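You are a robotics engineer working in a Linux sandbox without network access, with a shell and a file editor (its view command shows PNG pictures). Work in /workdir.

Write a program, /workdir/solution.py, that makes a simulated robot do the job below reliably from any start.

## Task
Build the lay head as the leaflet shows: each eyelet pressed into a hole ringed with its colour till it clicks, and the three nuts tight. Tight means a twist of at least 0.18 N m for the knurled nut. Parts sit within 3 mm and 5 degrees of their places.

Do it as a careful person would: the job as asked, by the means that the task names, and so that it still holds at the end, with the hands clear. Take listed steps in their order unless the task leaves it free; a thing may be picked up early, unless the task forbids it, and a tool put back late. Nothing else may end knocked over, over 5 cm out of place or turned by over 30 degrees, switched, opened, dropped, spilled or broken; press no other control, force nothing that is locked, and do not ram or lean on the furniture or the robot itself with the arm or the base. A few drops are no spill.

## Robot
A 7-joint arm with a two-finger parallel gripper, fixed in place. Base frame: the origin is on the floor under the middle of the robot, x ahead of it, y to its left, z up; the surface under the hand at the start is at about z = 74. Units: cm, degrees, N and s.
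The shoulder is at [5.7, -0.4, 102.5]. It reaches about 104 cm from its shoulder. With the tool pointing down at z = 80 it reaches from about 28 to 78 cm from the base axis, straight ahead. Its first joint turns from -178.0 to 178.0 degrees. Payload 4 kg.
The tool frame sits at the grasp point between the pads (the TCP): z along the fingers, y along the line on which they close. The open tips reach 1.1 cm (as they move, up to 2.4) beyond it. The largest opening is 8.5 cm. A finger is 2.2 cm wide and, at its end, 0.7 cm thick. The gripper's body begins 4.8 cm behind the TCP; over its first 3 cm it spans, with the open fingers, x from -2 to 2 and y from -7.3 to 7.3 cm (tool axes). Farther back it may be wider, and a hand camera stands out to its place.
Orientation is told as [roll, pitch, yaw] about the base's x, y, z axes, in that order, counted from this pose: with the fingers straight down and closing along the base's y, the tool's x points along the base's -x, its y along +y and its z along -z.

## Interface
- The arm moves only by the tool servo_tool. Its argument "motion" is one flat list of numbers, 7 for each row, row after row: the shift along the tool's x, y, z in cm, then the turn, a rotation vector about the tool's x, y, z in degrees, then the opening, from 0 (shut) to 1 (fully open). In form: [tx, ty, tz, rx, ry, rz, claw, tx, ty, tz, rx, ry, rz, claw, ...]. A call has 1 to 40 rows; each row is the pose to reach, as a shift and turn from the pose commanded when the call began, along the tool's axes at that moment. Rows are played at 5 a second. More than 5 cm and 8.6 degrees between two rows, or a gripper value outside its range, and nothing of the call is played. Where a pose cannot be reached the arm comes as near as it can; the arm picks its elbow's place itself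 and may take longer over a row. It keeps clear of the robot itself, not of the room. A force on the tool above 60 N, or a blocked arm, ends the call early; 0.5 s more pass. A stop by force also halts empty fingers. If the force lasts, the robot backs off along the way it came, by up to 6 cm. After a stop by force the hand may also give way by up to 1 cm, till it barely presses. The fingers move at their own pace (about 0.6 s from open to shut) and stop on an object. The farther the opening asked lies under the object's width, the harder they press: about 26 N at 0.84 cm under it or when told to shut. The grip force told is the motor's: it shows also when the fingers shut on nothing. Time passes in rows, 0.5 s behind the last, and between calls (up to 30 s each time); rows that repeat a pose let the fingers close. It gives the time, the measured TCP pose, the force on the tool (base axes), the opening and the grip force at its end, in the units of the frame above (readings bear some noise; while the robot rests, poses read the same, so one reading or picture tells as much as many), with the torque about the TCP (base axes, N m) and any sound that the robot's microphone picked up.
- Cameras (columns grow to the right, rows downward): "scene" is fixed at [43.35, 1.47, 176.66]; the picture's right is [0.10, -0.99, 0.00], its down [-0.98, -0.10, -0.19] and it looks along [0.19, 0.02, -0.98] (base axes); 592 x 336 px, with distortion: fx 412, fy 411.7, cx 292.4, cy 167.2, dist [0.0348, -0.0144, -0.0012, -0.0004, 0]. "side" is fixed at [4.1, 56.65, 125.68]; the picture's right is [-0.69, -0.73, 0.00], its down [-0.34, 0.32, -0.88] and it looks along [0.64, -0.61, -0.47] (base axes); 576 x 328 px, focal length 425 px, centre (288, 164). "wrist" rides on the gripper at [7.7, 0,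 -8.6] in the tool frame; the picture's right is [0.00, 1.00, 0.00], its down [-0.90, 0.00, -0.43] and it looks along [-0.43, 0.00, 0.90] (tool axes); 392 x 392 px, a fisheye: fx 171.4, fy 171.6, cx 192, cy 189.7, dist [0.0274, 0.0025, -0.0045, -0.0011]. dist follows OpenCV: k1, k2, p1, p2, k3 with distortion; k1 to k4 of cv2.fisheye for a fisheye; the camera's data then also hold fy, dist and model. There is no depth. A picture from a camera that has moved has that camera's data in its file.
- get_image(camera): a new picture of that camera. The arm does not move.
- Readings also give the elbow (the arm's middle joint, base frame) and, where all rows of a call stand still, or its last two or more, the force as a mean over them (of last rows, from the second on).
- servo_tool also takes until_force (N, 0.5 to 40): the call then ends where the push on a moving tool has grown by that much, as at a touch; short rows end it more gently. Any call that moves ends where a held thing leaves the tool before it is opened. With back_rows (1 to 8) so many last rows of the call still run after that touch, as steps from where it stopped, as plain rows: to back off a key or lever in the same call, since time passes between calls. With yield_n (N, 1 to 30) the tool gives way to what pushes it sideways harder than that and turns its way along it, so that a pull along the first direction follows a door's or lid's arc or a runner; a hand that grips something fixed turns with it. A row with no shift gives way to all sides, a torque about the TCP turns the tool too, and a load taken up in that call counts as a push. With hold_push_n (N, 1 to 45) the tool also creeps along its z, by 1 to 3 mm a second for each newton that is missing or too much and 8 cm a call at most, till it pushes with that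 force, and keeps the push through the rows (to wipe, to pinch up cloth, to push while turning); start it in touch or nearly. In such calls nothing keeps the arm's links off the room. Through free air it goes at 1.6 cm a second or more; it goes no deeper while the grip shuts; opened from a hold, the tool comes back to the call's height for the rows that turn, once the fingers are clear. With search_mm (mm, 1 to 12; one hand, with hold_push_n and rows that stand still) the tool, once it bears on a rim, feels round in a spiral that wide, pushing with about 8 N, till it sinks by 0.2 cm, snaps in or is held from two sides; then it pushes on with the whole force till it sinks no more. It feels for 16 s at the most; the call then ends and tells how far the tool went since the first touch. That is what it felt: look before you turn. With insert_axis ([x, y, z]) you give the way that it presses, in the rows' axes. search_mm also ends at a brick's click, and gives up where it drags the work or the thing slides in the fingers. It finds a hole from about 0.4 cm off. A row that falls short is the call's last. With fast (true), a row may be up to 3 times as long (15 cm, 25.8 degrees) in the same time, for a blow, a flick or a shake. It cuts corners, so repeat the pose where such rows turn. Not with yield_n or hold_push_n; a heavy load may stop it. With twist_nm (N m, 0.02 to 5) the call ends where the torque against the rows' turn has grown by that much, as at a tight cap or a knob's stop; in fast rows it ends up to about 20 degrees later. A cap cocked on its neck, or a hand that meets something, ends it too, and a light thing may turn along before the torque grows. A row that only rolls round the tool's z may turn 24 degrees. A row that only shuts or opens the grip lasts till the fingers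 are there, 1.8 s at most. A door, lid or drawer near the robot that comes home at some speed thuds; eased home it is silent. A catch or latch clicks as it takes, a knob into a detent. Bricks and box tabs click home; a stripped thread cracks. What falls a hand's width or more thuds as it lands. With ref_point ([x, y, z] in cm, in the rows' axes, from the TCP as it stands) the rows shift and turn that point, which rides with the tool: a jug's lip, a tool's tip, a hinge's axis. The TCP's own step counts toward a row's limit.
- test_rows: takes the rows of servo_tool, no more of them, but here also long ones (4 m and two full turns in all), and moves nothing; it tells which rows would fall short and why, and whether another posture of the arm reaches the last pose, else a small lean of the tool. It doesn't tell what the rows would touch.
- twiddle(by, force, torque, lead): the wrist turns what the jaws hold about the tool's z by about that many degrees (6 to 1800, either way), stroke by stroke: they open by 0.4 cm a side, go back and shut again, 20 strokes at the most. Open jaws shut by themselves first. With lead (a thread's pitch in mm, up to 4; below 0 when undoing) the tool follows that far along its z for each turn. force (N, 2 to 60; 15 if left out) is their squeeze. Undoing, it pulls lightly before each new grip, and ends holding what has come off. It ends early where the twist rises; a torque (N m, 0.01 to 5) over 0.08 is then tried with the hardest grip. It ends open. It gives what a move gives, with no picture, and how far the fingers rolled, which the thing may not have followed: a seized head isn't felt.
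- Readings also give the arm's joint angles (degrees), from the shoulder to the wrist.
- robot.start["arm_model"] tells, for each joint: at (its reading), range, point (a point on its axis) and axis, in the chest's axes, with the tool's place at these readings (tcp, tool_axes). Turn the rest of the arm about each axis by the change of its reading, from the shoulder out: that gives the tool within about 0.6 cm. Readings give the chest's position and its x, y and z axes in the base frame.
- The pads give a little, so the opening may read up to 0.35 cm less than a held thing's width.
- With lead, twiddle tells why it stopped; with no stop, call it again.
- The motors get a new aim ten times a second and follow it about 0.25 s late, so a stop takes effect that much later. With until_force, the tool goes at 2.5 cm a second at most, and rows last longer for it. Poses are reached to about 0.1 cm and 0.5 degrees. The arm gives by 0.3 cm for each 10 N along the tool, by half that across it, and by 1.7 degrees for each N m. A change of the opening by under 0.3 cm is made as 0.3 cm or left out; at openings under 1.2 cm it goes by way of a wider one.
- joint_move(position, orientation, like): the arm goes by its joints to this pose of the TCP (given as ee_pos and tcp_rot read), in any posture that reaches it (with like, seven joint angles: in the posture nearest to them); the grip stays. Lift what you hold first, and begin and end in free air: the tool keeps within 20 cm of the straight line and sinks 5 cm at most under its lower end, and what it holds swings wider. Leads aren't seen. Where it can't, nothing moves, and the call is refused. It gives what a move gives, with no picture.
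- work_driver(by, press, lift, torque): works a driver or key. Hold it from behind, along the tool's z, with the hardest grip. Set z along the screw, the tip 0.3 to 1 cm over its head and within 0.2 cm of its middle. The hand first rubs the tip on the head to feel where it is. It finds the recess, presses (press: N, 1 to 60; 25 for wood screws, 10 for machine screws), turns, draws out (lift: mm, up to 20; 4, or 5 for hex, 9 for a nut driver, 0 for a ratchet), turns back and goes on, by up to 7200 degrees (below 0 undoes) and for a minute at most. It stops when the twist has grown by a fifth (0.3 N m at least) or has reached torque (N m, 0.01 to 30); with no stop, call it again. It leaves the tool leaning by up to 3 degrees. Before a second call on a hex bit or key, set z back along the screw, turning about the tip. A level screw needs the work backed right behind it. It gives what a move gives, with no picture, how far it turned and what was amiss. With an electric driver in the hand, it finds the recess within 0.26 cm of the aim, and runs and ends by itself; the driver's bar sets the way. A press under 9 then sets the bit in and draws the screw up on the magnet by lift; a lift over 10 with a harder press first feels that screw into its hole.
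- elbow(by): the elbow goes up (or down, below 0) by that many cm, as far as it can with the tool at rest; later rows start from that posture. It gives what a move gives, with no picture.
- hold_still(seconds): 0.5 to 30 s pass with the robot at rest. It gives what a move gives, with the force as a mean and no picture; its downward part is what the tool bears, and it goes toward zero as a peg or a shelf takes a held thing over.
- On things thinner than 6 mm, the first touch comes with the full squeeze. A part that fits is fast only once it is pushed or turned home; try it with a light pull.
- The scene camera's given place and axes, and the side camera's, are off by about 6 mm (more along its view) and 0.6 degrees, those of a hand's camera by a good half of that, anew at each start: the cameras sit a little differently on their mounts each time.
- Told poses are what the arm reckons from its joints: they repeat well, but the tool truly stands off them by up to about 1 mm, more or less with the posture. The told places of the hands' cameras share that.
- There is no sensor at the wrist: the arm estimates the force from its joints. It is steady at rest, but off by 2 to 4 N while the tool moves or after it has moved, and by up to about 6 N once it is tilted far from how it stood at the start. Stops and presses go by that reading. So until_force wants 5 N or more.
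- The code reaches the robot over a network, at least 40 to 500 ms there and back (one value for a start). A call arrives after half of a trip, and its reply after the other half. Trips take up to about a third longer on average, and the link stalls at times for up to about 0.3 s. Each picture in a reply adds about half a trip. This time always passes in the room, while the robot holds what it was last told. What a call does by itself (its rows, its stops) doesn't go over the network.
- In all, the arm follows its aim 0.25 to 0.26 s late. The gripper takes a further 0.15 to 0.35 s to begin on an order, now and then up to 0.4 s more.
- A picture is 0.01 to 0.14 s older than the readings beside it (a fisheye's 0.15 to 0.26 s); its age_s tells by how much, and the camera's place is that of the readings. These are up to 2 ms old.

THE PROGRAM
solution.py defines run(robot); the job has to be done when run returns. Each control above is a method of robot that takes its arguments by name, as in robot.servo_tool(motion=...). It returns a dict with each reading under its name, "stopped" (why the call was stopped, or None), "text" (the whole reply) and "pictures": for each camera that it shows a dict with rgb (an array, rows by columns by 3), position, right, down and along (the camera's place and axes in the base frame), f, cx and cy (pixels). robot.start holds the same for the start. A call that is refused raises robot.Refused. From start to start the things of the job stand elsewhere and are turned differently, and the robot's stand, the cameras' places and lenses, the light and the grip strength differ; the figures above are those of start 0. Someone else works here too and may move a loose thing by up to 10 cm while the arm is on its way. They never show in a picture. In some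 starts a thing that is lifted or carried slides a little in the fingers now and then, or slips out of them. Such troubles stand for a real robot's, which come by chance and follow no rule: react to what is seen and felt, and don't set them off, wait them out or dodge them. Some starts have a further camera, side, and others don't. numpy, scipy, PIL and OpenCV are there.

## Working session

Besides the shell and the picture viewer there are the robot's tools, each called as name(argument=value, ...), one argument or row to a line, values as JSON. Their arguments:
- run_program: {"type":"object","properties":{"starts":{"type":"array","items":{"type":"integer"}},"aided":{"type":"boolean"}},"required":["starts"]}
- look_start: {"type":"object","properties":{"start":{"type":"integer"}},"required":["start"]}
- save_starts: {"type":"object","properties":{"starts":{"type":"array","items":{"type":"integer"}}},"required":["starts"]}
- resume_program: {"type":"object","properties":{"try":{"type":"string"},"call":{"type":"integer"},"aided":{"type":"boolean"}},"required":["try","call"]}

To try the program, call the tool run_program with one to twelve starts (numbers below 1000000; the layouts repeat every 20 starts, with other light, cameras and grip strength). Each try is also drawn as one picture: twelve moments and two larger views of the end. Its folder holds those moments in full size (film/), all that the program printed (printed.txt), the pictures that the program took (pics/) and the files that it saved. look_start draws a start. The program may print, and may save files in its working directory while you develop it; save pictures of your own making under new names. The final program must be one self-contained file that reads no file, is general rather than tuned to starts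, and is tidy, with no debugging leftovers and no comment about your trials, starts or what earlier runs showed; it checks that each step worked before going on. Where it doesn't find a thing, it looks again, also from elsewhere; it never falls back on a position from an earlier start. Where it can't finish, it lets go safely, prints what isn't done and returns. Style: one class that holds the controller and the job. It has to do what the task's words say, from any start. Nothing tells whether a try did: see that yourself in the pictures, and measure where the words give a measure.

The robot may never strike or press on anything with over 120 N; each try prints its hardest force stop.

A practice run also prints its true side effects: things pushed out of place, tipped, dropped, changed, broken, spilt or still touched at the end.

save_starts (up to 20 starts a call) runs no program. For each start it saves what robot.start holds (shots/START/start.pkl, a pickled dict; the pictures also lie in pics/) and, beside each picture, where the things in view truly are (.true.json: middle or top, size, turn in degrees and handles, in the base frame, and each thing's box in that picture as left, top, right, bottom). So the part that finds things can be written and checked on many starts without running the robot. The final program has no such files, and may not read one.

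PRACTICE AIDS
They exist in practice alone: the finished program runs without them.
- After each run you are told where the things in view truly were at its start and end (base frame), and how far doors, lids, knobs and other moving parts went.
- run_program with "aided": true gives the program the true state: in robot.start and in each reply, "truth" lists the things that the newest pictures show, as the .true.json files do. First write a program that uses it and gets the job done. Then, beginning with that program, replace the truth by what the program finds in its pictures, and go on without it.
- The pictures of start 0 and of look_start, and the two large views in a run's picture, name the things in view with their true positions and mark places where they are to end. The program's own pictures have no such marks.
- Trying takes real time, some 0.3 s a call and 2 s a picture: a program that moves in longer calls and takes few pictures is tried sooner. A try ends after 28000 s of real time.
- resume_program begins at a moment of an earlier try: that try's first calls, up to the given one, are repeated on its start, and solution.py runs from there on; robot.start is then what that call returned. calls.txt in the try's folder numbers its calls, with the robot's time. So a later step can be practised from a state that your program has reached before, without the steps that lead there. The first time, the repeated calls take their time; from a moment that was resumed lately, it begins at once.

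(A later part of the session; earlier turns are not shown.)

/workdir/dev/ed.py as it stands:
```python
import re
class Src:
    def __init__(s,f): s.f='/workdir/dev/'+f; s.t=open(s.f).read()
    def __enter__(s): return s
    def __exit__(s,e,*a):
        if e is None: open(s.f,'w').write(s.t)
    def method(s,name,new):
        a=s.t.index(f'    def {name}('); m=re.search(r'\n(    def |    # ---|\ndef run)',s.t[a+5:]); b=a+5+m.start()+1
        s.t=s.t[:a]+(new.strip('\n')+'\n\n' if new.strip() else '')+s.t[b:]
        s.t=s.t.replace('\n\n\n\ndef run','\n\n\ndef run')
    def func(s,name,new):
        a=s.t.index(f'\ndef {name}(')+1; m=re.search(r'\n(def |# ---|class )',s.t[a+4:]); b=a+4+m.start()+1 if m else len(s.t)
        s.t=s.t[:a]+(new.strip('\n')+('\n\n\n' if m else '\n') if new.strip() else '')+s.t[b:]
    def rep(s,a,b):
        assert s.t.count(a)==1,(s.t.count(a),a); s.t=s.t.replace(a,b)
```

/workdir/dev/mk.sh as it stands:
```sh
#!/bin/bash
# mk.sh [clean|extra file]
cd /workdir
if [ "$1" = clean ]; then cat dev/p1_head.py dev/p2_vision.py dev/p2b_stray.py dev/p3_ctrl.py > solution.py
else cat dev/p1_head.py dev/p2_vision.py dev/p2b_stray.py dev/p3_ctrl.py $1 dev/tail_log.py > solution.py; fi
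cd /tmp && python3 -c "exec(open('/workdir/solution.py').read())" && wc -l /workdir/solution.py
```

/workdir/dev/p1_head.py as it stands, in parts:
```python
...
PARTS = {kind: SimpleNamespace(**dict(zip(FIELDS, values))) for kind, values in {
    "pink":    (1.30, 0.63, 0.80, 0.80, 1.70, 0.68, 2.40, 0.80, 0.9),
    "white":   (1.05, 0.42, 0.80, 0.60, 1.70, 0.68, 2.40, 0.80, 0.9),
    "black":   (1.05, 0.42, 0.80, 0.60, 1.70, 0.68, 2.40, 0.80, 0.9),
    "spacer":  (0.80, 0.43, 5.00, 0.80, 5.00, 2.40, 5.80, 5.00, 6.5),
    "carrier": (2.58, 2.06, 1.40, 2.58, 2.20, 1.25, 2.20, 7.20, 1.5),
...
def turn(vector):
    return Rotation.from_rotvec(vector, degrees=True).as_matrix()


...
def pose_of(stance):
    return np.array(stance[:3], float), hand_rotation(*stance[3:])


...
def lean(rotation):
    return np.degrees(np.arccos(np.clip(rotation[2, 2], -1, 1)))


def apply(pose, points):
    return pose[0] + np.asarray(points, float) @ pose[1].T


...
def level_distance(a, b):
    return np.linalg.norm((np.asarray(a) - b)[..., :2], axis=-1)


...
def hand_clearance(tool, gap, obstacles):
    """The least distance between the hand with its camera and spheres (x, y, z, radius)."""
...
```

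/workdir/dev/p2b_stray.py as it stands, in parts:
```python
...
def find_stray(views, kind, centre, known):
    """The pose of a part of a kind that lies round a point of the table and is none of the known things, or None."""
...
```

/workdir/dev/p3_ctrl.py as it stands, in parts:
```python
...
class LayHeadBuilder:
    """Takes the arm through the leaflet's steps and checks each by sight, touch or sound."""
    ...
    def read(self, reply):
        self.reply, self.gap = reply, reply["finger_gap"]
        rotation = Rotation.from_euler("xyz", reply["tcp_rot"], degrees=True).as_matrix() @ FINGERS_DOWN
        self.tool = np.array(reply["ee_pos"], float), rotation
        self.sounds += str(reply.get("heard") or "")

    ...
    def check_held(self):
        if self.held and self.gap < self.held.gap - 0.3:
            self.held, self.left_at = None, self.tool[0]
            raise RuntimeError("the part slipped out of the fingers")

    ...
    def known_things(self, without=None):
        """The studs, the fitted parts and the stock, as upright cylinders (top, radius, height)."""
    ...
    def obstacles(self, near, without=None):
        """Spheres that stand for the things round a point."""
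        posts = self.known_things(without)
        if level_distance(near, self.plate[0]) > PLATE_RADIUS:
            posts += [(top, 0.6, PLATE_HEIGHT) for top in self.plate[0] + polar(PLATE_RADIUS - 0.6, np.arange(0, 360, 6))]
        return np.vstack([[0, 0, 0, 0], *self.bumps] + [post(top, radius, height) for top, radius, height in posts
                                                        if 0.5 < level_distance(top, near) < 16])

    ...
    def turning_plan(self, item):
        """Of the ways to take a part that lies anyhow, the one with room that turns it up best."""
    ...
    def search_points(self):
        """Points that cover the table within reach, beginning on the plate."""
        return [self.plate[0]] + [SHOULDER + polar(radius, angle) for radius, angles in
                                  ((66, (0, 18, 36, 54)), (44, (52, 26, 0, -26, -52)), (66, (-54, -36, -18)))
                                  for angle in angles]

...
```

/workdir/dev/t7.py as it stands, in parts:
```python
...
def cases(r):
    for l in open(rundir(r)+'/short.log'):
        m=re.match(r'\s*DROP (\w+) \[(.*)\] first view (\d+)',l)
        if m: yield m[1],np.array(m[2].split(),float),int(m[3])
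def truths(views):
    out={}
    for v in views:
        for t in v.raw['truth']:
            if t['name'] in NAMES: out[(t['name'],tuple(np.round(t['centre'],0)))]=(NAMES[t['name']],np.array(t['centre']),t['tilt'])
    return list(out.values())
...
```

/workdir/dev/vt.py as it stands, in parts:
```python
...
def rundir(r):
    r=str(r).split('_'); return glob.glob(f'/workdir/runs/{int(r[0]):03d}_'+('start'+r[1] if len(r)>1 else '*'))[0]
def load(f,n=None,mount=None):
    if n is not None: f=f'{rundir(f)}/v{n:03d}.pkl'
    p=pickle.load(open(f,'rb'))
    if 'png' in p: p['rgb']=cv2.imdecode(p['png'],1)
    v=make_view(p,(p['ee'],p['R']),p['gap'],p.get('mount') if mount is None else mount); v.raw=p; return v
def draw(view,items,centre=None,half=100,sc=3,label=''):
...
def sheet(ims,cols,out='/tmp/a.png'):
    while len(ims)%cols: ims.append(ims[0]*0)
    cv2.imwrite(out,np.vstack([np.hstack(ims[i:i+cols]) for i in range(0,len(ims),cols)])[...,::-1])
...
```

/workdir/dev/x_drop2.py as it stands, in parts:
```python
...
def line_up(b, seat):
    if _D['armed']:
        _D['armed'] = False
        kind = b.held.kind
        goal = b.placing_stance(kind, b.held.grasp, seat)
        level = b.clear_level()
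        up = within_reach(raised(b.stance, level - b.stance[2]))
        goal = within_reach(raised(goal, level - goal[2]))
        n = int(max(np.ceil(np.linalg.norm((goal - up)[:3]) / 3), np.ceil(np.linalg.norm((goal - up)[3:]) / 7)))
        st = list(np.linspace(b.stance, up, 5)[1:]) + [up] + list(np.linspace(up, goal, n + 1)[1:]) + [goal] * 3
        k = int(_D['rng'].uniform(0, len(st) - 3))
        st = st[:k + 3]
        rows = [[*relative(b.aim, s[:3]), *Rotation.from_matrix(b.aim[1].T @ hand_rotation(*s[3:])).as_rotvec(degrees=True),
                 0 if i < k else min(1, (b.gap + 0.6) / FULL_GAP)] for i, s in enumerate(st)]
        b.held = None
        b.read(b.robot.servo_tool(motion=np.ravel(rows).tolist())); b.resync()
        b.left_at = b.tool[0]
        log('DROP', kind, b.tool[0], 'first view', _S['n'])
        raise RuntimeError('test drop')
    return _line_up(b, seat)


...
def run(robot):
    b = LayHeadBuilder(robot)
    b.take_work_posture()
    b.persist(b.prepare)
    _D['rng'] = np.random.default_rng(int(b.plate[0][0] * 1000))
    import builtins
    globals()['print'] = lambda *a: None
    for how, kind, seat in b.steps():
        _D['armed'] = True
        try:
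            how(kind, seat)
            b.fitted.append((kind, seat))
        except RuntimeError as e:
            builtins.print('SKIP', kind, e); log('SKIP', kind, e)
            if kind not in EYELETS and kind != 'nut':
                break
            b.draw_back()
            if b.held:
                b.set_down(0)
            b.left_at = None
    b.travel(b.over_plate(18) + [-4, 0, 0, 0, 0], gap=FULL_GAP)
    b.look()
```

run_program(
  starts=[0,11],
  aided=true,
)

```text
start 0: the program crashed; ended at 76 s after 45 calls; force stops 0; side effects: none; picture: runs/020_start0/film.png
truly, at the start (base frame, cm): lay plate middle [63.4, 4.6, 78.4], turned -107.0 degrees; die carrier middle [74.7, -20.1, 75.1], turned -91.0 degrees; closing die middle [59.5, -32.5, 75.4], turned -90.0 degrees; long spacer middle [62.0, -13.5, 77.3], turned -90.0 degrees; long spacer middle [62.0, -20.0, 77.3], turned -90.0 degrees; long spacer middle [62.0, -26.5, 77.3], turned -90.0 degrees; pink eyelet middle [58.5, 34.8, 75.6], turned -90.0 degrees; pink eyelet middle [64.1, 40.2, 75.6], turned -90.0 degrees; pink eyelet middle [58.5, 24.0, 75.6], turned -90.0 degrees; black eyelet middle [64.1, 29.4, 75.6], turned -90.0 degrees; white eyelet middle [69.7, 34.8, 75.6], turned -90.0 degrees; white eyelet middle [58.5, 40.2, 75.6], turned -90.0 degrees; black eyelet middle [69.7, 24.0, 75.6], turned -90.0 degrees; white eyelet middle [58.5, 29.4, 75.6], turned -90.0 degrees; white eyelet middle [64.1, 34.8, 75.6], turned -90.0 degrees; black eyelet middle [69.7, 40.2, 75.6], turned -90.0 degrees
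truly, at the end (base frame, cm): lay plate middle [63.4, 4.6, 78.4], turned -107.0 degrees; die carrier middle [74.7, -20.1, 75.1], turned -91.0 degrees; closing die middle [59.5, -32.5, 75.4], turned -90.0 degrees; long spacer middle [62.0, -13.5, 77.3], turned -90.0 degrees; long spacer middle [62.0, -20.0, 77.3], turned -90.0 degrees; long spacer middle [62.0, -26.5, 77.3], turned -90.0 degrees; pink eyelet middle [58.5, 34.8, 75.6], turned -90.0 degrees; pink eyelet middle [64.1, 40.2, 75.6], turned -90.0 degrees; pink eyelet middle [58.5, 24.0, 75.6], turned -90.0 degrees; black eyelet middle [64.1, 29.4, 75.6], turned -90.0 degrees; white eyelet middle [69.7, 34.8, 75.6], turned -90.0 degrees; white eyelet middle [58.5, 40.2, 75.6], turned -90.0 degrees; black eyelet middle [69.7, 24.0, 75.6], turned -90.0 degrees; white eyelet middle [58.5, 29.4, 75.6], turned -90.0 degrees; white eyelet middle [64.1, 34.8, 75.6], turned -90.0 degrees; black eyelet middle [69.7, 40.2, 75.6], turned -90.0 degrees
Traceback (most recent call last):
  File "solution.py", line 1509, in run
    try: _run(_Proxy(robot))
         ~~~~^^^^^^^^^^^^^^^
  File "solution.py", line 1440, in run
    how(kind, seat)
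    ~~~^^^^^^^^^^^^
  File "solution.py", line 1494, in g
    if not quiet: log('>',name,*[_r(x) for x in a],k or '')
                  ~~~^^^^^^^^^^^^^^^^^^^^^^^^^^^^^^^^^^^^^^
  File "solution.py", line 1458, in log
    def log(*a): print(' '*_S['depth'],*a,file=_L,flush=True)
                 ~~~~~^^^^^^^^^^^^^^^^^^^^^^^^^^^^^^^^^^^^^^^
TypeError: run.<locals>.<lambda>() got an unexpected keyword argument 'file'

During handling of the above exception, another exception occurred:

Traceback (most recent call last):
  File "solution.py", line 1510, in run
    except Exception as e: print('CRASH',repr(e)); log(_tb.format_exc())
                                                   ~~~^^^^^^^^^^^^^^^^^^
  File "solution.py", line 1458, in log
    def log(*a): print(' '*_S['depth'],*a,file=_L,flush=True)
                 ~~~~~^^^^^^^^^^^^^^^^^^^^^^^^^^^^^^^^^^^^^^^
TypeError: run.<locals>.<lambda>() got an unexpected keyword argument 'file'

During handling of the above exception, another exception occurred:

Traceback (most recent call last):
  File "solution.py", line 1512, in run
    b=_S['b']; log('END mount',b.mount,'plate',_r(b.plate),'table',b.table,b.colours,'cpu',_t.process_time())
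               ~~~^^^^^^^^^^^^^^^^^^^^^^^^^^^^^^^^^^^^^^^^^^^^^^^^^^^^^^^^^^^^^^^^^^^^^^^^^^^^^^^^^^^^^^^^^^^
  File "solution.py", line 1458, in log
    def log(*a): print(' '*_S['depth'],*a,file=_L,flush=True)
                 ~~~~~^^^^^^^^^^^^^^^^^^^^^^^^^^^^^^^^^^^^^^^
TypeError: run.<locals>.<lambda>() got an unexpected keyword argument 'file'

start 11: the program crashed; ended at 78 s after 47 calls; force stops 0; side effects: none; picture: runs/020_start11/film.png
truly, at the start (base frame, cm): lay plate middle [65.3, 5.5, 78.4], turned -97.0 degrees; die carrier middle [74.3, -18.7, 75.1], turned -93.0 degrees; closing die middle [79.4, -34.7, 75.4], turned -126.0 degrees; long spacer middle [62.0, -13.5, 77.3], turned -90.0 degrees; long spacer middle [62.0, -20.0, 77.3], turned -90.0 degrees; long spacer middle [62.0, -26.5, 77.3], turned -90.0 degrees; pink eyelet middle [58.5, 34.8, 75.6], turned -90.0 degrees; pink eyelet middle [64.1, 40.2, 75.6], turned -90.0 degrees; pink eyelet middle [58.5, 24.0, 75.6], turned -90.0 degrees; black eyelet middle [64.1, 29.4, 75.6], turned -90.0 degrees; white eyelet middle [69.7, 34.8, 75.6], turned -90.0 degrees; white eyelet middle [58.5, 40.2, 75.6], turned -90.0 degrees; black eyelet middle [69.7, 24.0, 75.6], turned -90.0 degrees; white eyelet middle [58.5, 29.4, 75.6], turned -90.0 degrees; white eyelet middle [64.1, 34.8, 75.6], turned -90.0 degrees; black eyelet middle [69.7, 40.2, 75.6], turned -90.0 degrees
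truly, at the end (base frame, cm): lay plate middle [65.3, 5.5, 78.4], turned -97.0 degrees; die carrier middle [74.3, -18.7, 75.1], turned -93.0 degrees; closing die middle [79.4, -34.7, 75.4], turned -126.0 degrees; long spacer middle [62.0, -13.5, 77.3], turned -90.0 degrees; long spacer middle [62.0, -20.0, 77.3], turned -90.0 degrees; long spacer middle [62.0, -26.5, 77.3], turned -90.0 degrees; pink eyelet middle [58.5, 34.8, 75.6], turned -90.0 degrees; pink eyelet middle [64.1, 40.2, 75.6], turned -90.0 degrees; pink eyelet middle [58.5, 24.0, 75.6], turned -90.0 degrees; black eyelet middle [64.1, 29.4, 75.6], turned -90.0 degrees; white eyelet middle [69.7, 34.8, 75.6], turned -90.0 degrees; white eyelet middle [58.5, 40.2, 75.6], turned -90.0 degrees; black eyelet middle [69.7, 24.0, 75.6], turned -90.0 degrees; white eyelet middle [58.5, 29.4, 75.6], turned -90.0 degrees; white eyelet middle [64.1, 34.8, 75.6], turned -90.0 degrees; black eyelet middle [69.7, 40.2, 75.6], turned -90.0 degrees
Traceback (most recent call last):
  File "solution.py", line 1509, in run
    try: _run(_Proxy(robot))
         ~~~~^^^^^^^^^^^^^^^
  File "solution.py", line 1440, in run
    how(kind, seat)
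    ~~~^^^^^^^^^^^^
  File "solution.py", line 1494, in g
    if not quiet: log('>',name,*[_r(x) for x in a],k or '')
                  ~~~^^^^^^^^^^^^^^^^^^^^^^^^^^^^^^^^^^^^^^
  File "solution.py", line 1458, in log
    def log(*a): print(' '*_S['depth'],*a,file=_L,flush=True)
                 ~~~~~^^^^^^^^^^^^^^^^^^^^^^^^^^^^^^^^^^^^^^^
TypeError: run.<locals>.<lambda>() got an unexpected keyword argument 'file'

During handling of the above exception, another exception occurred:

Traceback (most recent call last):
  File "solution.py", line 1510, in run
    except Exception as e: print('CRASH',repr(e)); log(_tb.format_exc())
                                                   ~~~^^^^^^^^^^^^^^^^^^
  File "solution.py", line 1458, in log
    def log(*a): print(' '*_S['depth'],*a,file=_L,flush=True)
                 ~~~~~^^^^^^^^^^^^^^^^^^^^^^^^^^^^^^^^^^^^^^^
TypeError: run.<locals>.<lambda>() got an unexpected keyword argument 'file'

During handling of the above exception, another exception occurred:

Traceback (most recent call last):
  File "solution.py", line 1512, in run
    b=_S['b']; log('END mount',b.mount,'plate',_r(b.plate),'table',b.table,b.colours,'cpu',_t.process_time())
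               ~~~^^^^^^^^^^^^^^^^^^^^^^^^^^^^^^^^^^^^^^^^^^^^^^^^^^^^^^^^^^^^^^^^^^^^^^^^^^^^^^^^^^^^^^^^^^^
  File "solution.py", line 1458, in log
    def log(*a): print(' '*_S['depth'],*a,file=_L,flush=True)
                 ~~~~~^^^^^^^^^^^^^^^^^^^^^^^^^^^^^^^^^^^^^^^
TypeError: run.<locals>.<lambda>() got an unexpected keyword argument 'file'
```

```bash
cd /workdir/dev; sed -i "/globals()\['print'\]/d" x_drop2.py; python3 - <<'EOF'
from ed import Src
with Src('x_drop2.py') as s:
    s.rep("    import builtins\n","    import builtins\n    globals()['print'] = lambda *a, **k: builtins.print(*a, **k) if k else None\n")
EOF
./mk.sh dev/x_drop2.py; cat > t8.py <<'EOF'
exec(open('/workdir/dev/t7.py').read().split("if __name__=='__main__':\n  ims")[0]); exec(open('/workdir/dev/p3_ctrl.py').read())
for r,n,kind in (('18_0',15,'pink'),('18_0',20,'pink'),('18_0',35,'white'),('18_0',75,'spacer'),('18_0',90,'carrier'),('18_11',95,'nut')):
    views=[load(r,n+k) for k in range(3)]; raw=views[0].raw
    b=LayHeadBuilder.__new__(LayHeadBuilder); b.plate=raw['plate']; b.table=raw['table']; b.fitted=[]; b.stock=[]; b.bumps=[]; b.held=None
    t=time.time(); pose=find_stray(views,kind,np.r_[raw['ee'][:2],b.table],b.known_things()); t1=time.time()
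    p=b.turning_plan(SimpleNamespace(kind=kind,pose=pose))
    print(kind,pose[0],pose[1][:,2],vars(p),hand_clearance(pose_of(p.stance),p.width+0.9,b.obstacles(pose[0])),f'{t1-t:.1f} {time.time()-t1:.1f}')
print(np.array(b.search_points()).round())
EOF
python3 t8.py
```

```text
1512 /workdir/solution.py
pink [64.19 12.55 77.8 ] [0.01 0.83 0.55] {'stance': array([ 64.3 ,  12.46,  78.85,  66.17, -12.  ]), 'width': np.float64(3.0151764968892767), 'depth': 1.0, 'last': np.float64(42.267220977016365), 'left': np.float64(19.255437427207955)} 0.4931112111784944 3.1 0.2
pink [64.15 12.53 77.75] [-0.04  0.83  0.55] {'stance': array([ 64.31,  12.52,  78.77,  66.16, -16.  ]), 'width': np.float64(3.0461921072465614), 'depth': 1.0, 'last': np.float64(37.56912014855976), 'left': np.float64(21.875376738454396)} 0.5865059566647697 2.7 0.1
white [66.34 17.7  75.38] [0.8  0.3  0.52] {'stance': array([65.75, 17.63, 76.47, 64.35, -8.  ]), 'width': np.float64(2.6980939117113296), 'depth': np.float64(0.8019512047718087), 'last': np.float64(41.917833944423364), 'left': np.float64(35.968986821776795)} 0.5085166561091807 2.3 0.3
spacer [65.88 -9.48 74.99] [-0.16  0.99  0.06] {'stance': array([ 65.99, -10.21,  76.51,  99.  , -16.  ]), 'width': np.float64(1.6050720751799268), 'depth': np.float64(0.7314941073354422), 'last': np.float64(64.0), 'left': np.float64(6.435932770730241)} 2.1511723712380415 6.8 0.6
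carrier [66.54 -1.7  79.35] [0.17 0.19 0.97] {'stance': array([66.47, -1.77, 79.72, 46.4 , -4.  ]), 'width': np.float64(5.167293278983688), 'depth': 1.0, 'last': np.float64(10.811477238744175), 'left': np.float64(0.19070459006873236)} 1.822859054934004 17.0 0.2
nut [ 65.12 -10.54  75.85] [-0.52  0.68  0.52] {'stance': array([ 65.36, -10.85,  76.82, 127.89,  -8.  ]), 'width': np.float64(2.7962155505586748), 'depth': 1.0, 'last': np.float64(50.91621976620965), 'left': np.float64(0.4342710985779867)} 1.9973639614332421 9.7 0.4
[[ 65.   5.  76.]
 [ 72.   0. 102.]
 [ 69.  20. 102.]
 [ 59.  39. 102.]
 [ 45.  53. 102.]
 [ 33.  35. 102.]
 [ 46.  19. 102.]
 [ 50.   0. 102.]
 [ 46. -19. 102.]
 [ 33. -35. 102.]
 [ 45. -53. 102.]
 [ 59. -39. 102.]
 [ 69. -20. 102.]]
```

run_program(
  starts=[0,11],
  aided=true,
)

```text
start 0: the program ran to its end; ended at 1256 s after 705 calls; force stops 0; side effects: none; picture: runs/021_start0/film.png
truly, at the start (base frame, cm): lay plate middle [63.4, 4.6, 78.4], turned -107.0 degrees; die carrier middle [74.7, -20.1, 75.1], turned -91.0 degrees; closing die middle [59.5, -32.5, 75.4], turned -90.0 degrees; long spacer middle [62.0, -13.5, 77.3], turned -90.0 degrees; long spacer middle [62.0, -20.0, 77.3], turned -90.0 degrees; long spacer middle [62.0, -26.5, 77.3], turned -90.0 degrees; pink eyelet middle [58.5, 34.8, 75.6], turned -90.0 degrees; pink eyelet middle [64.1, 40.2, 75.6], turned -90.0 degrees; pink eyelet middle [58.5, 24.0, 75.6], turned -90.0 degrees; black eyelet middle [64.1, 29.4, 75.6], turned -90.0 degrees; white eyelet middle [69.7, 34.8, 75.6], turned -90.0 degrees; white eyelet middle [58.5, 40.2, 75.6], turned -90.0 degrees; black eyelet middle [69.7, 24.0, 75.6], turned -90.0 degrees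; white eyelet middle [58.5, 29.4, 75.6], turned -90.0 degrees; white eyelet middle [64.1, 34.8, 75.6], turned -90.0 degrees; black eyelet middle [69.7, 40.2, 75.6], turned -90.0 degrees
truly, at the end (base frame, cm): lay plate middle [63.4, 4.6, 78.4], turned -107.0 degrees; die carrier middle [74.7, -20.1, 75.1], turned -91.0 degrees; closing die middle [59.5, -32.5, 75.4], turned -90.0 degrees; long spacer middle [62.0, -13.5, 77.3], turned -90.0 degrees; long spacer middle [62.0, -20.0, 77.3], turned -90.0 degrees; long spacer middle [62.0, -26.5, 77.3], turned -90.0 degrees; pink eyelet middle [65.8, 6.9, 76.2], turned -120.0 degrees; pink eyelet middle [60.1, 5.5, 76.2], turned -115.0 degrees; pink eyelet middle [64.1, 1.3, 76.2], turned 97.0 degrees; black eyelet middle [64.1, 29.4, 75.6], turned -90.0 degrees; white eyelet middle [39.4, 4.9, 74.9], turned -138.0 degrees; white eyelet middle [64.4, 13.5, 76.2], turned -112.0 degrees; black eyelet middle [69.7, 24.0, 75.6], turned -90.0 degrees; white eyelet middle [72.3, 5.1, 76.2], turned -134.0 degrees; white eyelet middle [64.1, 34.8, 75.6], turned -100.0 degrees; black eyelet middle [69.7, 40.2, 75.6], turned -90.0 degrees

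start 11: the program ran to its end; ended at 10187 s after 5259 calls; force stops 0; side effects: head eyelet10 broken; picture: runs/021_start11/film.png
truly, at the start (base frame, cm): lay plate middle [65.3, 5.5, 78.4], turned -97.0 degrees; die carrier middle [74.3, -18.7, 75.1], turned -93.0 degrees; closing die middle [79.4, -34.7, 75.4], turned -126.0 degrees; long spacer middle [62.0, -13.5, 77.3], turned -90.0 degrees; long spacer middle [62.0, -20.0, 77.3], turned -90.0 degrees; long spacer middle [62.0, -26.5, 77.3], turned -90.0 degrees; pink eyelet middle [58.5, 34.8, 75.6], turned -90.0 degrees; pink eyelet middle [64.1, 40.2, 75.6], turned -90.0 degrees; pink eyelet middle [58.5, 24.0, 75.6], turned -90.0 degrees; black eyelet middle [64.1, 29.4, 75.6], turned -90.0 degrees; white eyelet middle [69.7, 34.8, 75.6], turned -90.0 degrees; white eyelet middle [58.5, 40.2, 75.6], turned -90.0 degrees; black eyelet middle [69.7, 24.0, 75.6], turned -90.0 degrees; white eyelet middle [58.5, 29.4, 75.6], turned -90.0 degrees; white eyelet middle [64.1, 34.8, 75.6], turned -90.0 degrees; black eyelet middle [69.7, 40.2, 75.6], turned -90.0 degrees
truly, at the end (base frame, cm): lay plate middle [65.3, 5.5, 78.4], turned -97.0 degrees; die carrier middle [74.3, -18.7, 75.1], turned -93.0 degrees; closing die middle [79.4, -34.7, 75.4], turned -126.0 degrees; long spacer middle [71.7, 4.7, 78.7], turned -61.0 degrees; long spacer middle [62.9, 11.5, 78.7], turned -42.0 degrees; long spacer middle [64.8, 10.6, 76.9], turned -28.0 degrees; pink eyelet middle [61.9, 6.0, 76.2], turned -16.0 degrees; pink eyelet middle [66.6, 2.4, 76.2], turned -21.0 degrees; pink eyelet middle [67.4, 8.3, 76.2], turned -146.0 degrees; black eyelet middle [70.7, 12.7, 76.2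], turned 19.0 degrees; white eyelet middle [73.3, 1.4, 76.2], turned 5.0 degrees; white eyelet middle [64.8, 14.5, 76.2], turned -95.0 degrees; black eyelet middle [69.7, 25.8, 74.2], turned 9.0 degrees; white eyelet middle [74.1, 7.6, 76.2], turned -16.0 degrees; white eyelet middle [59.2, 12.1, 76.2], turned -119.0 degrees; black eyelet middle [63.5, 47.8, 74.9], turned -122.0 degrees
SKIP white the eyelet did not click
SKIP black no black is to be seen
SKIP black no black is to be seen
SKIP spacer no spacer is to be seen
```

```bash
cd /workdir/dev; cat > sum.py <<'EOF'
import sys,re
exec(open('/workdir/dev/t7.py').read().split("if __name__=='__main__':\n  ims")[0])
r=sys.argv[1]; last=0; kind=None; out=[]; nl=0
for i,l in enumerate(open(rundir(r)+'/short.log')):
    s=l.strip()
    m=re.search(r'PIC v(\d+)',s)
    if m: last=int(m[1])
    if s.startswith('DROP'): kind=s.split()[1]; out.append(f'L{i+1} '+s)
    elif s.startswith('> locate'): kind=s.split()[2]; first=last+1; pend=True
    elif s.startswith('< locate'):
        m=re.search(r'P\(\[(.*?)\],\[(.*?)\]',s); p=np.array(m[1].split(),float); R=turn(np.array(m[2].split(),float)); c=apply((p,R),[0,0,-PARTS[kind].height/2])
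        T=[t for t in truths([load(r,last-k) for k in range(3)]) if t[0]==kind]; t=min(T,key=lambda t:np.linalg.norm(t[1]-c),default=None)
        out.append(f'   v{first}-{last} found {c.round(1)} lean {lean(R):.0f}'+(f' | truth d {(c-t[1]).round(1)} tilt {t[2]}' if t and np.linalg.norm(t[1]-c)<3 else ' | no truth'))
    elif s.startswith('< turning_plan'): out.append('      plan '+re.sub(r'\s+',' ',s[15:]))
    elif s.startswith('!'):
        e=s.split(None,2)[2]
        if 'test drop' not in e and not (out and out[-1].endswith(e)): out.append(f'      L{i+1} v{last} {e}')
    elif s.startswith('SKIP') or 'Error' in s: out.append(s)
    elif 'crack' in s or 'shatter' in s: out.append(f'L{i+1} '+s[:200])
a,b=(int(x) for x in sys.argv[2:4]) if len(sys.argv)>2 else (0,999)
print('\n'.join(o.replace('RuntimeError','') for o in out[a:b])); print(len(out))
EOF
python3 sum.py 21_0; tail -5 ../runs/021_start0/short.log | cut -c1-250;  python3 sum.py 21_11 0 110
```

```text
L106 DROP pink [59.55 21.59 88.24] first view 15
L209 DROP pink [63.06 31.52 88.27] first view 24
   v24-29 found [63.9 38.6 76.4] lean 0 | truth d [-0. -0. -0.] tilt 0
L322 DROP pink [64.19  1.35 88.28] first view 37
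   v37-39 found [64.3 -0.4 77.1] lean 179 | truth d [0.  0.  0.1] tilt 180
      plan {stance=[ 64.87 -0.08 78.82 29.62 -16. ],width=2.60,depth=0.11,last=64.00,left=99.44}
   v40-42 found [42.5  6.3 75.2] lean 57 | truth d [-0.  -0.1  0.1] tilt 61
      plan {stance=[42.88 6.72 76.77 40.47 -8. ],width=2.67,depth=1.00,last=48.89,left=2.39}
   v43-45 found [41.4  2.8 74.8] lean 0 | truth d [0. 0. 0.] tilt 0
L502 DROP white [72.46  5.14 88.31] first view 52
   v52-54 found [70.8  8.2 77. ] lean 0 | truth d [-0. -0.  0.] tilt 0
L603 DROP white [64.02 21.41 88.28] first view 61
L706 DROP white [64.09 34.87 86.34] first view 70
   v70-75 found [58.5 32.6 76.5] lean 178 | no truth
      plan {stance=[ 59.1 32.62 78.26 1.85 -16. ],width=2.10,depth=0.13,last=64.00,left=98.38}
   v76-78 found [40.4  5.2 74.8] lean 0 | no truth
L854 DROP white [69.58 29.4  88.32] first view 85
   v85-90 found [73.9 25.3 75.1] lean 89 | no truth
      plan {stance=[ 74.24 25.16 76.54 -15.99 4. ],width=2.13,depth=0.98,last=64.00,left=29.37}
   v91-93 found [41.6  2.4 75. ] lean 62 | no truth
      plan {stance=[ 41.78 1.87 76.63 -69.25 -8. ],width=2.13,depth=0.99,last=53.92,left=0.90}
   v94-96 found [41.3  2.8 74.8] lean 0 | no truth
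      L972 v98 ('the white is not where it was seen')
   v99-104 found [44.4  9.5 75. ] lean 60 | no truth
      plan {stance=[ 44.2 9. 76.6 -106.89 -8. ],width=2.33,depth=1.00,last=51.43,left=8.60}
   v105-107 found [41.7  2.9 74.8] lean 3 | no truth
L1114 DROP white [67.42 27.12 88.33] first view 114
   v114-119 found [67.6 33.6 75.8] lean 23 | truth d [ 0.2  0.1 -0.7] tilt 180
      plan {stance=[67.21 33.45 77.62 16.64 8. ],width=2.13,depth=1.00,last=-15.12,left=1.10}
   v120-122 found [41.2  2.8 75.1] lean 177 | truth d [0.1 0.  0.3] tilt 180
      plan {stance=[ 40.86 2.27 76.75 -115.41 -16. ],width=2.16,depth=0.15,last=64.00,left=97.51}
   v123-125 found [39.4  4.9 75. ] lean 59 | truth d [-0.   0.   0.1] tilt 63
      plan {stance=[37.99 4.84 76.64 2.45 36. ],width=2.17,depth=0.54,last=-16.00,left=7.03}
      L1227 v125 ('the fingers met something beside the white')
      L1244 v126 Refused('row 1 steps farther than a row can; nothing moved')
35
Refused: row 1 steps farther than a row can; nothing moved

 END mount [-0.21  0.1   0.31  0.31  0.1   0.07] plate P([63.36  4.62 76.2 ],[  0.    0.  -16.5]) table 73.99999999999999 ['pink', 'pink', 'pink', 'white', 'black', 'white', 'white', 'black', 'white', 'white', 'black', 'white'] cpu 102.349379825
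L108 DROP pink [67.38  8.2  88.31] first view 15
   v15-17 found [66.4  7.2 77.2] lean 180 | no truth
      plan {stance=[ 66.73 6.74 78.95 -53.17 -16. ],width=2.61,depth=0.11,last=64.00,left=99.80}
   v18-20 found [40.4  7.7 75.3] lean 54 | truth d [ 0.1 -0.1  0.2] tilt 61
      plan {stance=[ 39.92 7.97 76.86 151.37 -8. ],width=2.61,depth=1.00,last=45.52,left=0.27}
   v21-23 found [43.4  3.3 74.9] lean 0 | truth d [-0.  -0.1  0.1] tilt 0
L287 DROP pink [59.56 26.07 88.3 ] first view 30
   v30-35 found [60.3 35.5 76.5] lean 0 | truth d [ 0.1 -0.1 -0. ] tilt 0
L399 DROP pink [65.69 16.84 88.38] first view 42
   v42-44 found [67.5 18.  74.9] lean 0 | truth d [ 0.1 -0.2  0.1] tilt 0
L500 DROP white [65.49 19.67 88.33] first view 51
   v51-56 found [58.7 24.1 76.3] lean 96 | truth d [ 0.1 -0.1  0.2] tilt 100
      plan {stance=[ 58.42 23.32 77.74 -95.89 -16. ],width=2.58,depth=0.78,last=64.00,left=26.87}
   v57-59 found [42.3  0.5 75. ] lean 178 | truth d [ 0.  -0.   0.2] tilt 180
      plan {stance=[ 42.96 0.43 76.73 -5.24 -16. ],width=2.10,depth=0.13,last=64.00,left=98.20}
   v60-62 found [41.5  5.8 75. ] lean 57 | truth d [ 0.1 -0.1  0.1] tilt 63
      plan {stance=[ 40.96 5.94 76.61 159.71 -8. ],width=2.24,depth=1.00,last=49.20,left=4.87}
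   v63-65 found [43.3  3.4 74.8] lean 0 | truth d [ 0.  -0.1  0. ] tilt 0
L729 DROP white [64.91 14.52 88.4 ] first view 72
L832 DROP white [60.47 17.7  88.36] first view 81
   v81-83 found [61.8 22.9 76.5] lean 8 | truth d [ 0.2 -0.1  0.1] tilt 0
L933 DROP white [64.29 16.26 88.34] first view 90
   v90-92 found [69.4 18.7 74.7] lean 0 | no truth
      L968 v94 ('the white is not where it was seen')
   v95-100 found [77.2 16.6 75.1] lean 174 | no truth
      plan {stance=[77.15 16.58 76.63 1.09 4. ],width=2.10,depth=0.43,last=64.00,left=114.11}
   v101-103 found [42.6  6.  74.9] lean 1 | no truth
L1108 DROP white [65.29 11.43 88.47] first view 110
      L1194 v117 ('the eyelet did not click')
SKIP white the eyelet did not click
   v133-141 found [62.9 -3.3 77.2] lean 70 | truth d [-0.  -0.   0.3] tilt 84
      plan {stance=[ 62.56 -3.05 78.76 135.16 0. ],width=2.12,depth=1.00,last=64.00,left=5.74}
   v142-144 found [44.   2.8 75. ] lean 59 | truth d [-0.  -0.1  0.1] tilt 63
      plan {stance=[ 44.29 2.33 76.64 -56.72 -8. ],width=2.14,depth=1.00,last=50.95,left=1.33}
   v145-147 found [43.5  3.3 74.8] lean 0 | truth d [ 0.1 -0.1 -0. ] tilt 0
L1396 DROP white [52.51  2.72 88.4 ] first view 150
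   v150-152 found [49.7  3.  74.8] lean 0 | truth d [ 0.1 -0.1 -0. ] tilt 0
L1504 DROP black [64.11 29.34 88.38] first view 159
   v159-161 found [65.9 34.6 76.5] lean 52 | truth d [ 0.2 -0.1  0. ] tilt 63
      plan {stance=[ 64.58 34.87 78.11 -11.6 36. ],width=2.16,depth=0.62,last=-16.00,left=2.05}
   v162-164 found [44.5  4.4 74.9] lean 23 | truth d [ 0.3 -0.   0.1] tilt 0
      plan {stance=[44.18 4.31 76.7 6.44 8. ],width=2.13,depth=1.00,last=-14.97,left=0.98}
   v165-167 found [42.8  3.5 74.8] lean 0 | truth d [ 0.1 -0.1  0. ] tilt 0
L1677 DROP black [68.36 37.27 88.34] first view 174
      L1961 v234 ('no black is to be seen')
SKIP black no black is to be seen
      L3875 v647 ('no black is to be seen')
SKIP black no black is to be seen
L5831 DROP spacer [ 61.99 -20.15  89.99] first view 1066
L5924 DROP spacer [62.83 11.22 89.93] first view 1075
   v1093-1131 found [ 66.1 -20.5  75.6] lean 78 | truth d [ 0.1 -0.2  0.4] tilt 101
      plan {stance=[ 64.69 -20.82 77.14 -139.94 -8. ],width=3.79,depth=1.00,last=64.00,left=28.70}
   v1132-1134 found [43.9  3.8 76.6] lean 0 | truth d [ 0.1 -0.1  0.1] tilt 180
      L6442 v1192 ('no spacer is to be seen')
SKIP spacer no spacer is to be seen
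55
```

```bash
cd /workdir/dev; sed -n 1216,1244p ../runs/021_start0/short.log | grep -v hold_ | sed 's/  */ /g' | cut -c1-330; echo ----; sed -n 1150,1194p ../runs/021_start11/short.log | grep -v hold_ | sed 's/ q \[[^]]*\]//; s/  */ /g' | cut -c1-200; grep -n "heard" ../runs/021_start11/short.log | grep -v "snap'}\|thud'}" | sed 's/ q \[[^]]*\]//; s/  */ /g' | cut -c1-250 | head
```

```text
 #689 PIC v125
 < look_round [view,view,view]
 < locate {kind=white,pose=P([38.66 4.85 75.46],[ 6.5 -58.3 -2.2]),sightings=1}
 > turn_up {kind=white,pose=P([38.66 4.85 75.46],[ 6.5 -58.3 -2.2]),sightings=1} 
 < turning_plan {stance=[37.99 4.84 76.64 2.45 36. ],width=2.17,depth=0.54,last=-16.00,left=7.03}
 #690 servo 1243.7 [38.92 4.01 87.56] [0.3, -27.2, 21.3] e [ 0.93 -0.83 0.06] F [0.9, 2.2, -0.3] Mz -0.19 g 3.04 0.1 q [-62 39 -86 145 -87 -35 -74] {'out of reach, approached as far as the arm can': 'row 15 (row 15: joint 4 at its end (1 is at the shoulder); short by 0.5 cm and 7.0 degrees)'}
 #691 servo 1244.5 [38.94 4.01 87.28] [0.3, -27.2, 21.3] e [ 0.95 -0.83 0.78] F [1.2, 1.9, -0.4] Mz -0.14 g 3.04 0.1 q [-62 41 -86 145 -86 -36 -76] {'out of reach, approached as far as the arm can': 'row 1 (row 1: joint 4 at its end (1 is at the shoulder); short by 0.7 cm and 0.0 degrees)'}
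 #692 servo 1245.2 [39.05 4. 87.01] [0.5, -26.7, 21.3] e [ 1.06 -0.84 7.37] F [1.1, 1.6, -0.2] Mz -0.12 g 3.04 0.0 q [-61 42 -86 145 -86 -37 -75] {'until_force': 10} {'out of reach, approached as far as the arm can': 'row 1 (row 1: joint 4 at its end (1 is at the shoulder); short by 0.7 cm and 0.0 degrees)'}
 #693 servo 1246.4 [39.07 3.89 86.53] [0.6, -26.3, 21.2] e [ 1.08 -0.95 10.39] F [0.9, 1.9, 0.2] Mz -0.25 g 3.04 0.1 q [-60 44 -86 145 -86 -39 -75] {'until_force': 6} {'out of reach, approached as far as the arm can': 'row 3 (row 3: joint 4 at its end (1 is at the shoulder); short by 0.4 cm and 0.0 degrees)'}
 > bumped white 
 ! bumped RuntimeError('the fingers met something beside the white')
 ! turn_up RuntimeError('the fingers met something beside the white')
 ! retrieve RuntimeError('the fingers met something beside the white')
 ! take RuntimeError('the fingers met something beside the white')
 ! insert RuntimeError('the fingers met something beside the white')
 > draw_back 
 #694 servo 1248.0 [39.05 3.89 86.45] [0.6, -26.3, 21.2] e [ 1.06 -0.95 10.31] F [0.99, 2.17, 0.4] Mz -0.24 g 4.03 0.2 q [-60 44 -86 145 -85 -39 -75] 
 #695 servo 1250.1 [40.87 4.51 97.67] [0.6, -26.3, 21.2] e [ 2.88 -0.33 10.17] F [0.4, 1.9, -0.5] Mz -0.22 g 4.03 0.1 q [ -73 41 -111 130 -121 -52 -46] 
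 > insert white P([-1.56 -8.86 0.8 ],[0. 0. 0.]) 0.35 
 > take white P([-1.56 -8.86 0.8 ],[0. 0. 0.]) 
 > retrieve white P([-1.56 -8.86 0.8 ],[0. 0. 0.]) [[38.66 4.85 75.46]] 
 > locate white [[38.66 4.85 75.46]] 
 > look_round [38.66 4.85 75.46] 
 #696 servo 1254.1 [40.84 7.62 97.56] [-9.7, 10.8, -79.4] e [ 1.83 -0.21 10.06] F [2.1, 1.1, -0.3] Mz -0.07 g 8.51 0.1 q [ -37 31 -62 98 -165 -74 -107] 
 #698 PIC v126
 REFUSED servo_tool row 1 steps farther than a row can; nothing moved
 ! look_round Refused('row 1 steps farther than a row can; nothing moved')
----
 #633 servo 1218.8 [72.93 17.91 78.81] [0.1, 0.3, 25.0] e [-0. 0.06 -0.05] F [0.4, -0.3, 1.4] Mz -0.04 g 3.33 0.0 
 #634 servo 1220.2 [72.95 17.86 77.57] [0.1, 0.3, 25.0] e [ 0.02 0.01 -0.01] F [0.5, -0.2, 1.7] Mz -0.02 g 3.33 0.0 {'until_force': 6} 
 #635 servo 1222.1 [72.96 17.85 77.56] [0.1, 0.3, 24.9] e [ 0.03 0. -0.02] F [0.47, -0.1, 1.75] Mz -0.01 g 2.07 40.8 
 > lift white P([0.01 0. 1.69],[ 39. -175.7 -0. ]) 
 #636 servo 1223.9 [72.99 17.89 80.06] [0.1, 0.3, 25.0] e [ 0.06 0.04 -0.02] F [1.6, -0.2, 0.4] Mz -0.07 g 2.07 40.8 
 > line_up P([-1.56 -8.86 0.8 ],[0. 0. 0.]) 
 #637 servo 1227.6 [62.76 -3.1 88.29] [0.0, 0.2, -40.1] e [ 0.01 0.04 -0.07] F [1.5, 0.4, 0.5] Mz -0.07 g 2.03 40.6 
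 #639 PIC v116
 < fit_plate fit(P([65.36 5.44 76.27],[ 0. 0. -7.2]),q=0.96,n=0)
 < track_plate 0.05
 #640 servo 1230.1 [62.67 -3.12 87.31] [0.1, 0.2, -40.1] e [-0.03 0.05 -0.04] F [1.2, 0.5, 1.8] Mz -0.09 g 2.03 40.7 
 #641 servo 1233.5 [62.64 -3.12 81.1 ] [0.0, 0.2, -40.1] e [-0.06 0.05 -0.05] F [0.8, -0.2, 2.3] Mz -0.09 g 2.03 40.4 {'until_force': 10} 
 #643 PIC v117
 < fit_plate fit(P([65.4 5.45 76.27],[ 0. 0. -7.2]),q=0.96,n=0)
 < track_plate 0.04
 < line_up [ 62.74 -3.17 79.55 -40. -0. ]
 > lower [ 62.74 -3.17 79.55 -40. -0. ] P([-1.56 -8.86 0.8 ],[0. 0. 0.]) 
 #644 servo 1235.9 [62.69 -3.16 80.82] [0.0, 0.2, -40.1] e [-0.05 0.01 -0.03] F [0.4, -0.6, 2.0] Mz -0.08 g 2.03 40.6 
 #645 servo 1237.8 [62.71 -3.19 80.05] [0.0, 0.2, -40.1] e [-0.03 -0.02 0. ] F [-0.3, -0.6, 1.6] Mz -0.12 g 2.03 40.9 {'until_force': 7} 
 #646 servo 1239.4 [62.69 -3.1 79.74] [0.1, 0.2, -40.1] e [-0.05 0.07 0.69] F [-0.5, 0.3, 1.9] Mz -0.1 g 2.03 41.1 {'until_force': 7} stopped in row 4: TOUCH 
 < height_over 0.19
 < lower 0.19
 > push 20 
 #647 servo 1241.4 [62.66 -3.06 79.7 ] [-0.1, 0.0, -40.1] e [-0.08 0.11 1.07] F [-7.63, 0.55, 19.86] Mz -0.13 g 2.03 40.8 
 > release 
 > ease 
 #648 servo 1242.3 [62.73 -3.13 79.71] [0.0, 0.2, -40.1] e [-0.01 0.04 0.01] F [-0.5, 0.6, 1.8] Mz -0.09 g 2.03 41.1 
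 #649 servo 1244.0 [62.73 -3.15 79.71] [0.0, 0.2, -40.1] e [-0.01 0.02 0.01] F [-0.55, 0.46, 1.6] Mz -0.1 g 3.12 0.1 
 #650 servo 1245.1 [62.71 -3.18 81.37] [0.1, 0.2, -40.1] e [-0.03 -0.01 -0.01] F [0.8, 0.1, 0.7] Mz -0.05 g 3.12 0.1 
 > press_home P([-1.56 -8.86 0.8 ],[0. 0. 0.]) 
 #651 servo 1247.0 [62.71 -3.19 81.39] [0.0, 0.2, -40.1] e [-0.03 -0.02 0.01] F [0.75, 0.16, 0.59] Mz -0.06 g 0.0 30.7 
 #652 servo 1248.8 [62.73 -3.12 80.44] [0.0, 0.2, -40.1] e [-0.01 0.05 2.06] F [0.1, 0.2, 3.8] Mz -0.01 g 0.0 30.0 {'until_force': 6} stopped in row 5: TOUCH 
 > push 36 
 #653 servo 1251.4 [62.73 -3.11 80.39] [0.2, -0.1, -40.0] e [-0.01 0.06 1.95] F [-9.26, -0.3, 35.5] Mz 0.05 g 0.0 31.1 
 > ease 
 #654 servo 1252.3 [62.73 -3.13 80.43] [0.0, 0.2, -40.1] e [-0.01 0.04 0.04] F [-0.1, 0.2, 3.8] Mz 0.03 g 0.0 30.7 
 #655 servo 1253.6 [62.73 -3.13 80.44] [0.0, 0.2, -40.1] e [-0.01 0.04 0.05] F [-0.32, 0.17, 3.44] Mz 0.04 g 0.0 30.3 
 #656 servo 1254.8 [62.73 -3.12 80.44] [0.0, 0.2, -40.1] e [-0.01 0.05 3.05] F [-0.3, 0.3, 2.8] Mz -0.02 g 0.0 30.5 {'until_force': 6} stopped in row 3: TOUCH 
 > push 52 
 #657 servo 1258.3 [62.73 -3.11 80.4 ] [0.0, -0.1, -40.0] e [-0.01 0.06 2.85] F [-15.31, -1.15, 49.94] Mz 0.03 g 0.0 30.1 
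 > ease 
 #658 servo 1259.2 [62.72 -3.13 80.46] [0.0, 0.2, -40.1] e [-0.02 0.04 0.06] F [0.2, -0.1, 3.5] Mz 0.02 g 0.0 30.8 
 ! press_home RuntimeError('the eyelet did not click')
734: #412 servo 816.6 [64.93 14.49 88.38] [0.0, -0.1, 30.2] e [ 0.02 -0.03 -0.02] F [0.81, 0.05, 0.42] Mz -0.18 g 3.65 0.1 {'heard': 'crash'}
```

```bash
cd /workdir/dev; cat > crop.py <<'EOF'
exec(open('/workdir/dev/t7.py').read().split("if __name__=='__main__':\n  ims")[0])
# crop.py run:first:x,y,z[:half] ...
ims=[]
for a in sys.argv[1:]:
    r,n,c,*h=a.split(':'); c=np.array(c.split(','),float); h=int(h[0]) if h else 40
    views=[load(r,int(n)+k) for k in range(3)]
    print(a,[(t[0],t[1],t[2]) for t in truths(views) if level_distance(t[1],c)<h/7])
    ims+=[cv2.resize(draw(v,[],centre=c,half=h,sc=3,label=f'{r} {int(n)+k}'),(240,240),interpolation=cv2.INTER_AREA) for k,v in enumerate(views)]
sheet(ims,6)
EOF
python3 crop.py 21_0:15:59.5,21.6,75:90 21_0:61:64,21.4,75:90 21_11:72:64.9,14.5,76:70 21_11:110:65.3,11.4,76:70 21_11:174:68.4,37.3,76:90 21_11:1075:64.8,10.6,77:50 21_11:1066:62,-20,77:60 21_0:117:67.6,33.6,76.5:25 | sed 's/array//g'
```

```text
21_0:15:59.5,21.6,75:90 [('pink', ([48.7, 17.5, 74.8]), 180), ('black', ([64.1, 29.4, 75.6]), 0), ('black', ([69.7, 24. , 75.6]), 0), ('white', ([58.5, 29.4, 75.6]), 0)]
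21_0:61:64,21.4,75:90 [('black', ([64.1, 29.4, 75.6]), 0), ('black', ([69.7, 24. , 75.6]), 0)]
21_11:72:64.9,14.5,76:70 [('pink', ([61.9,  6. , 76.2]), 0), ('pink', ([67.4,  8.3, 76.2]), 0)]
21_11:110:65.3,11.4,76:70 [('pink', ([61.9,  6. , 76.2]), 0), ('pink', ([66.6,  2.4, 76.2]), 0), ('pink', ([67.4,  8.3, 76.2]), 0), ('white', ([64.8, 14.5, 76.2]), 0), ('white', ([74.1,  7.6, 76.2]), 0), ('white', ([59.2, 12.1, 76.2]), 0)]
21_11:174:68.4,37.3,76:90 [('black', ([69.7, 25.8, 74.2]), 1), ('black', ([63.5, 47.8, 74.9]), 63)]
21_11:1075:64.8,10.6,77:50 [('spacer', ([64.8, 10.6, 76.9]), 90), ('pink', ([61.9,  6. , 76.2]), 0), ('pink', ([67.4,  8.3, 76.2]), 0), ('black', ([70.7, 12.7, 76.2]), 0), ('white', ([64.8, 14.5, 76.2]), 0), ('white', ([59.2, 12.1, 76.2]), 0)]
21_11:1066:62,-20,77:60 [('spacer', ([ 62. , -13.5,  77.3]), 0), ('spacer', ([ 66. , -20.3,  75.2]), 101), ('spacer', ([ 62. , -26.5,  77.3]), 0)]
21_0:117:67.6,33.6,76.5:25 [('white', ([67.4, 33.5, 76.5]), 180)]
```

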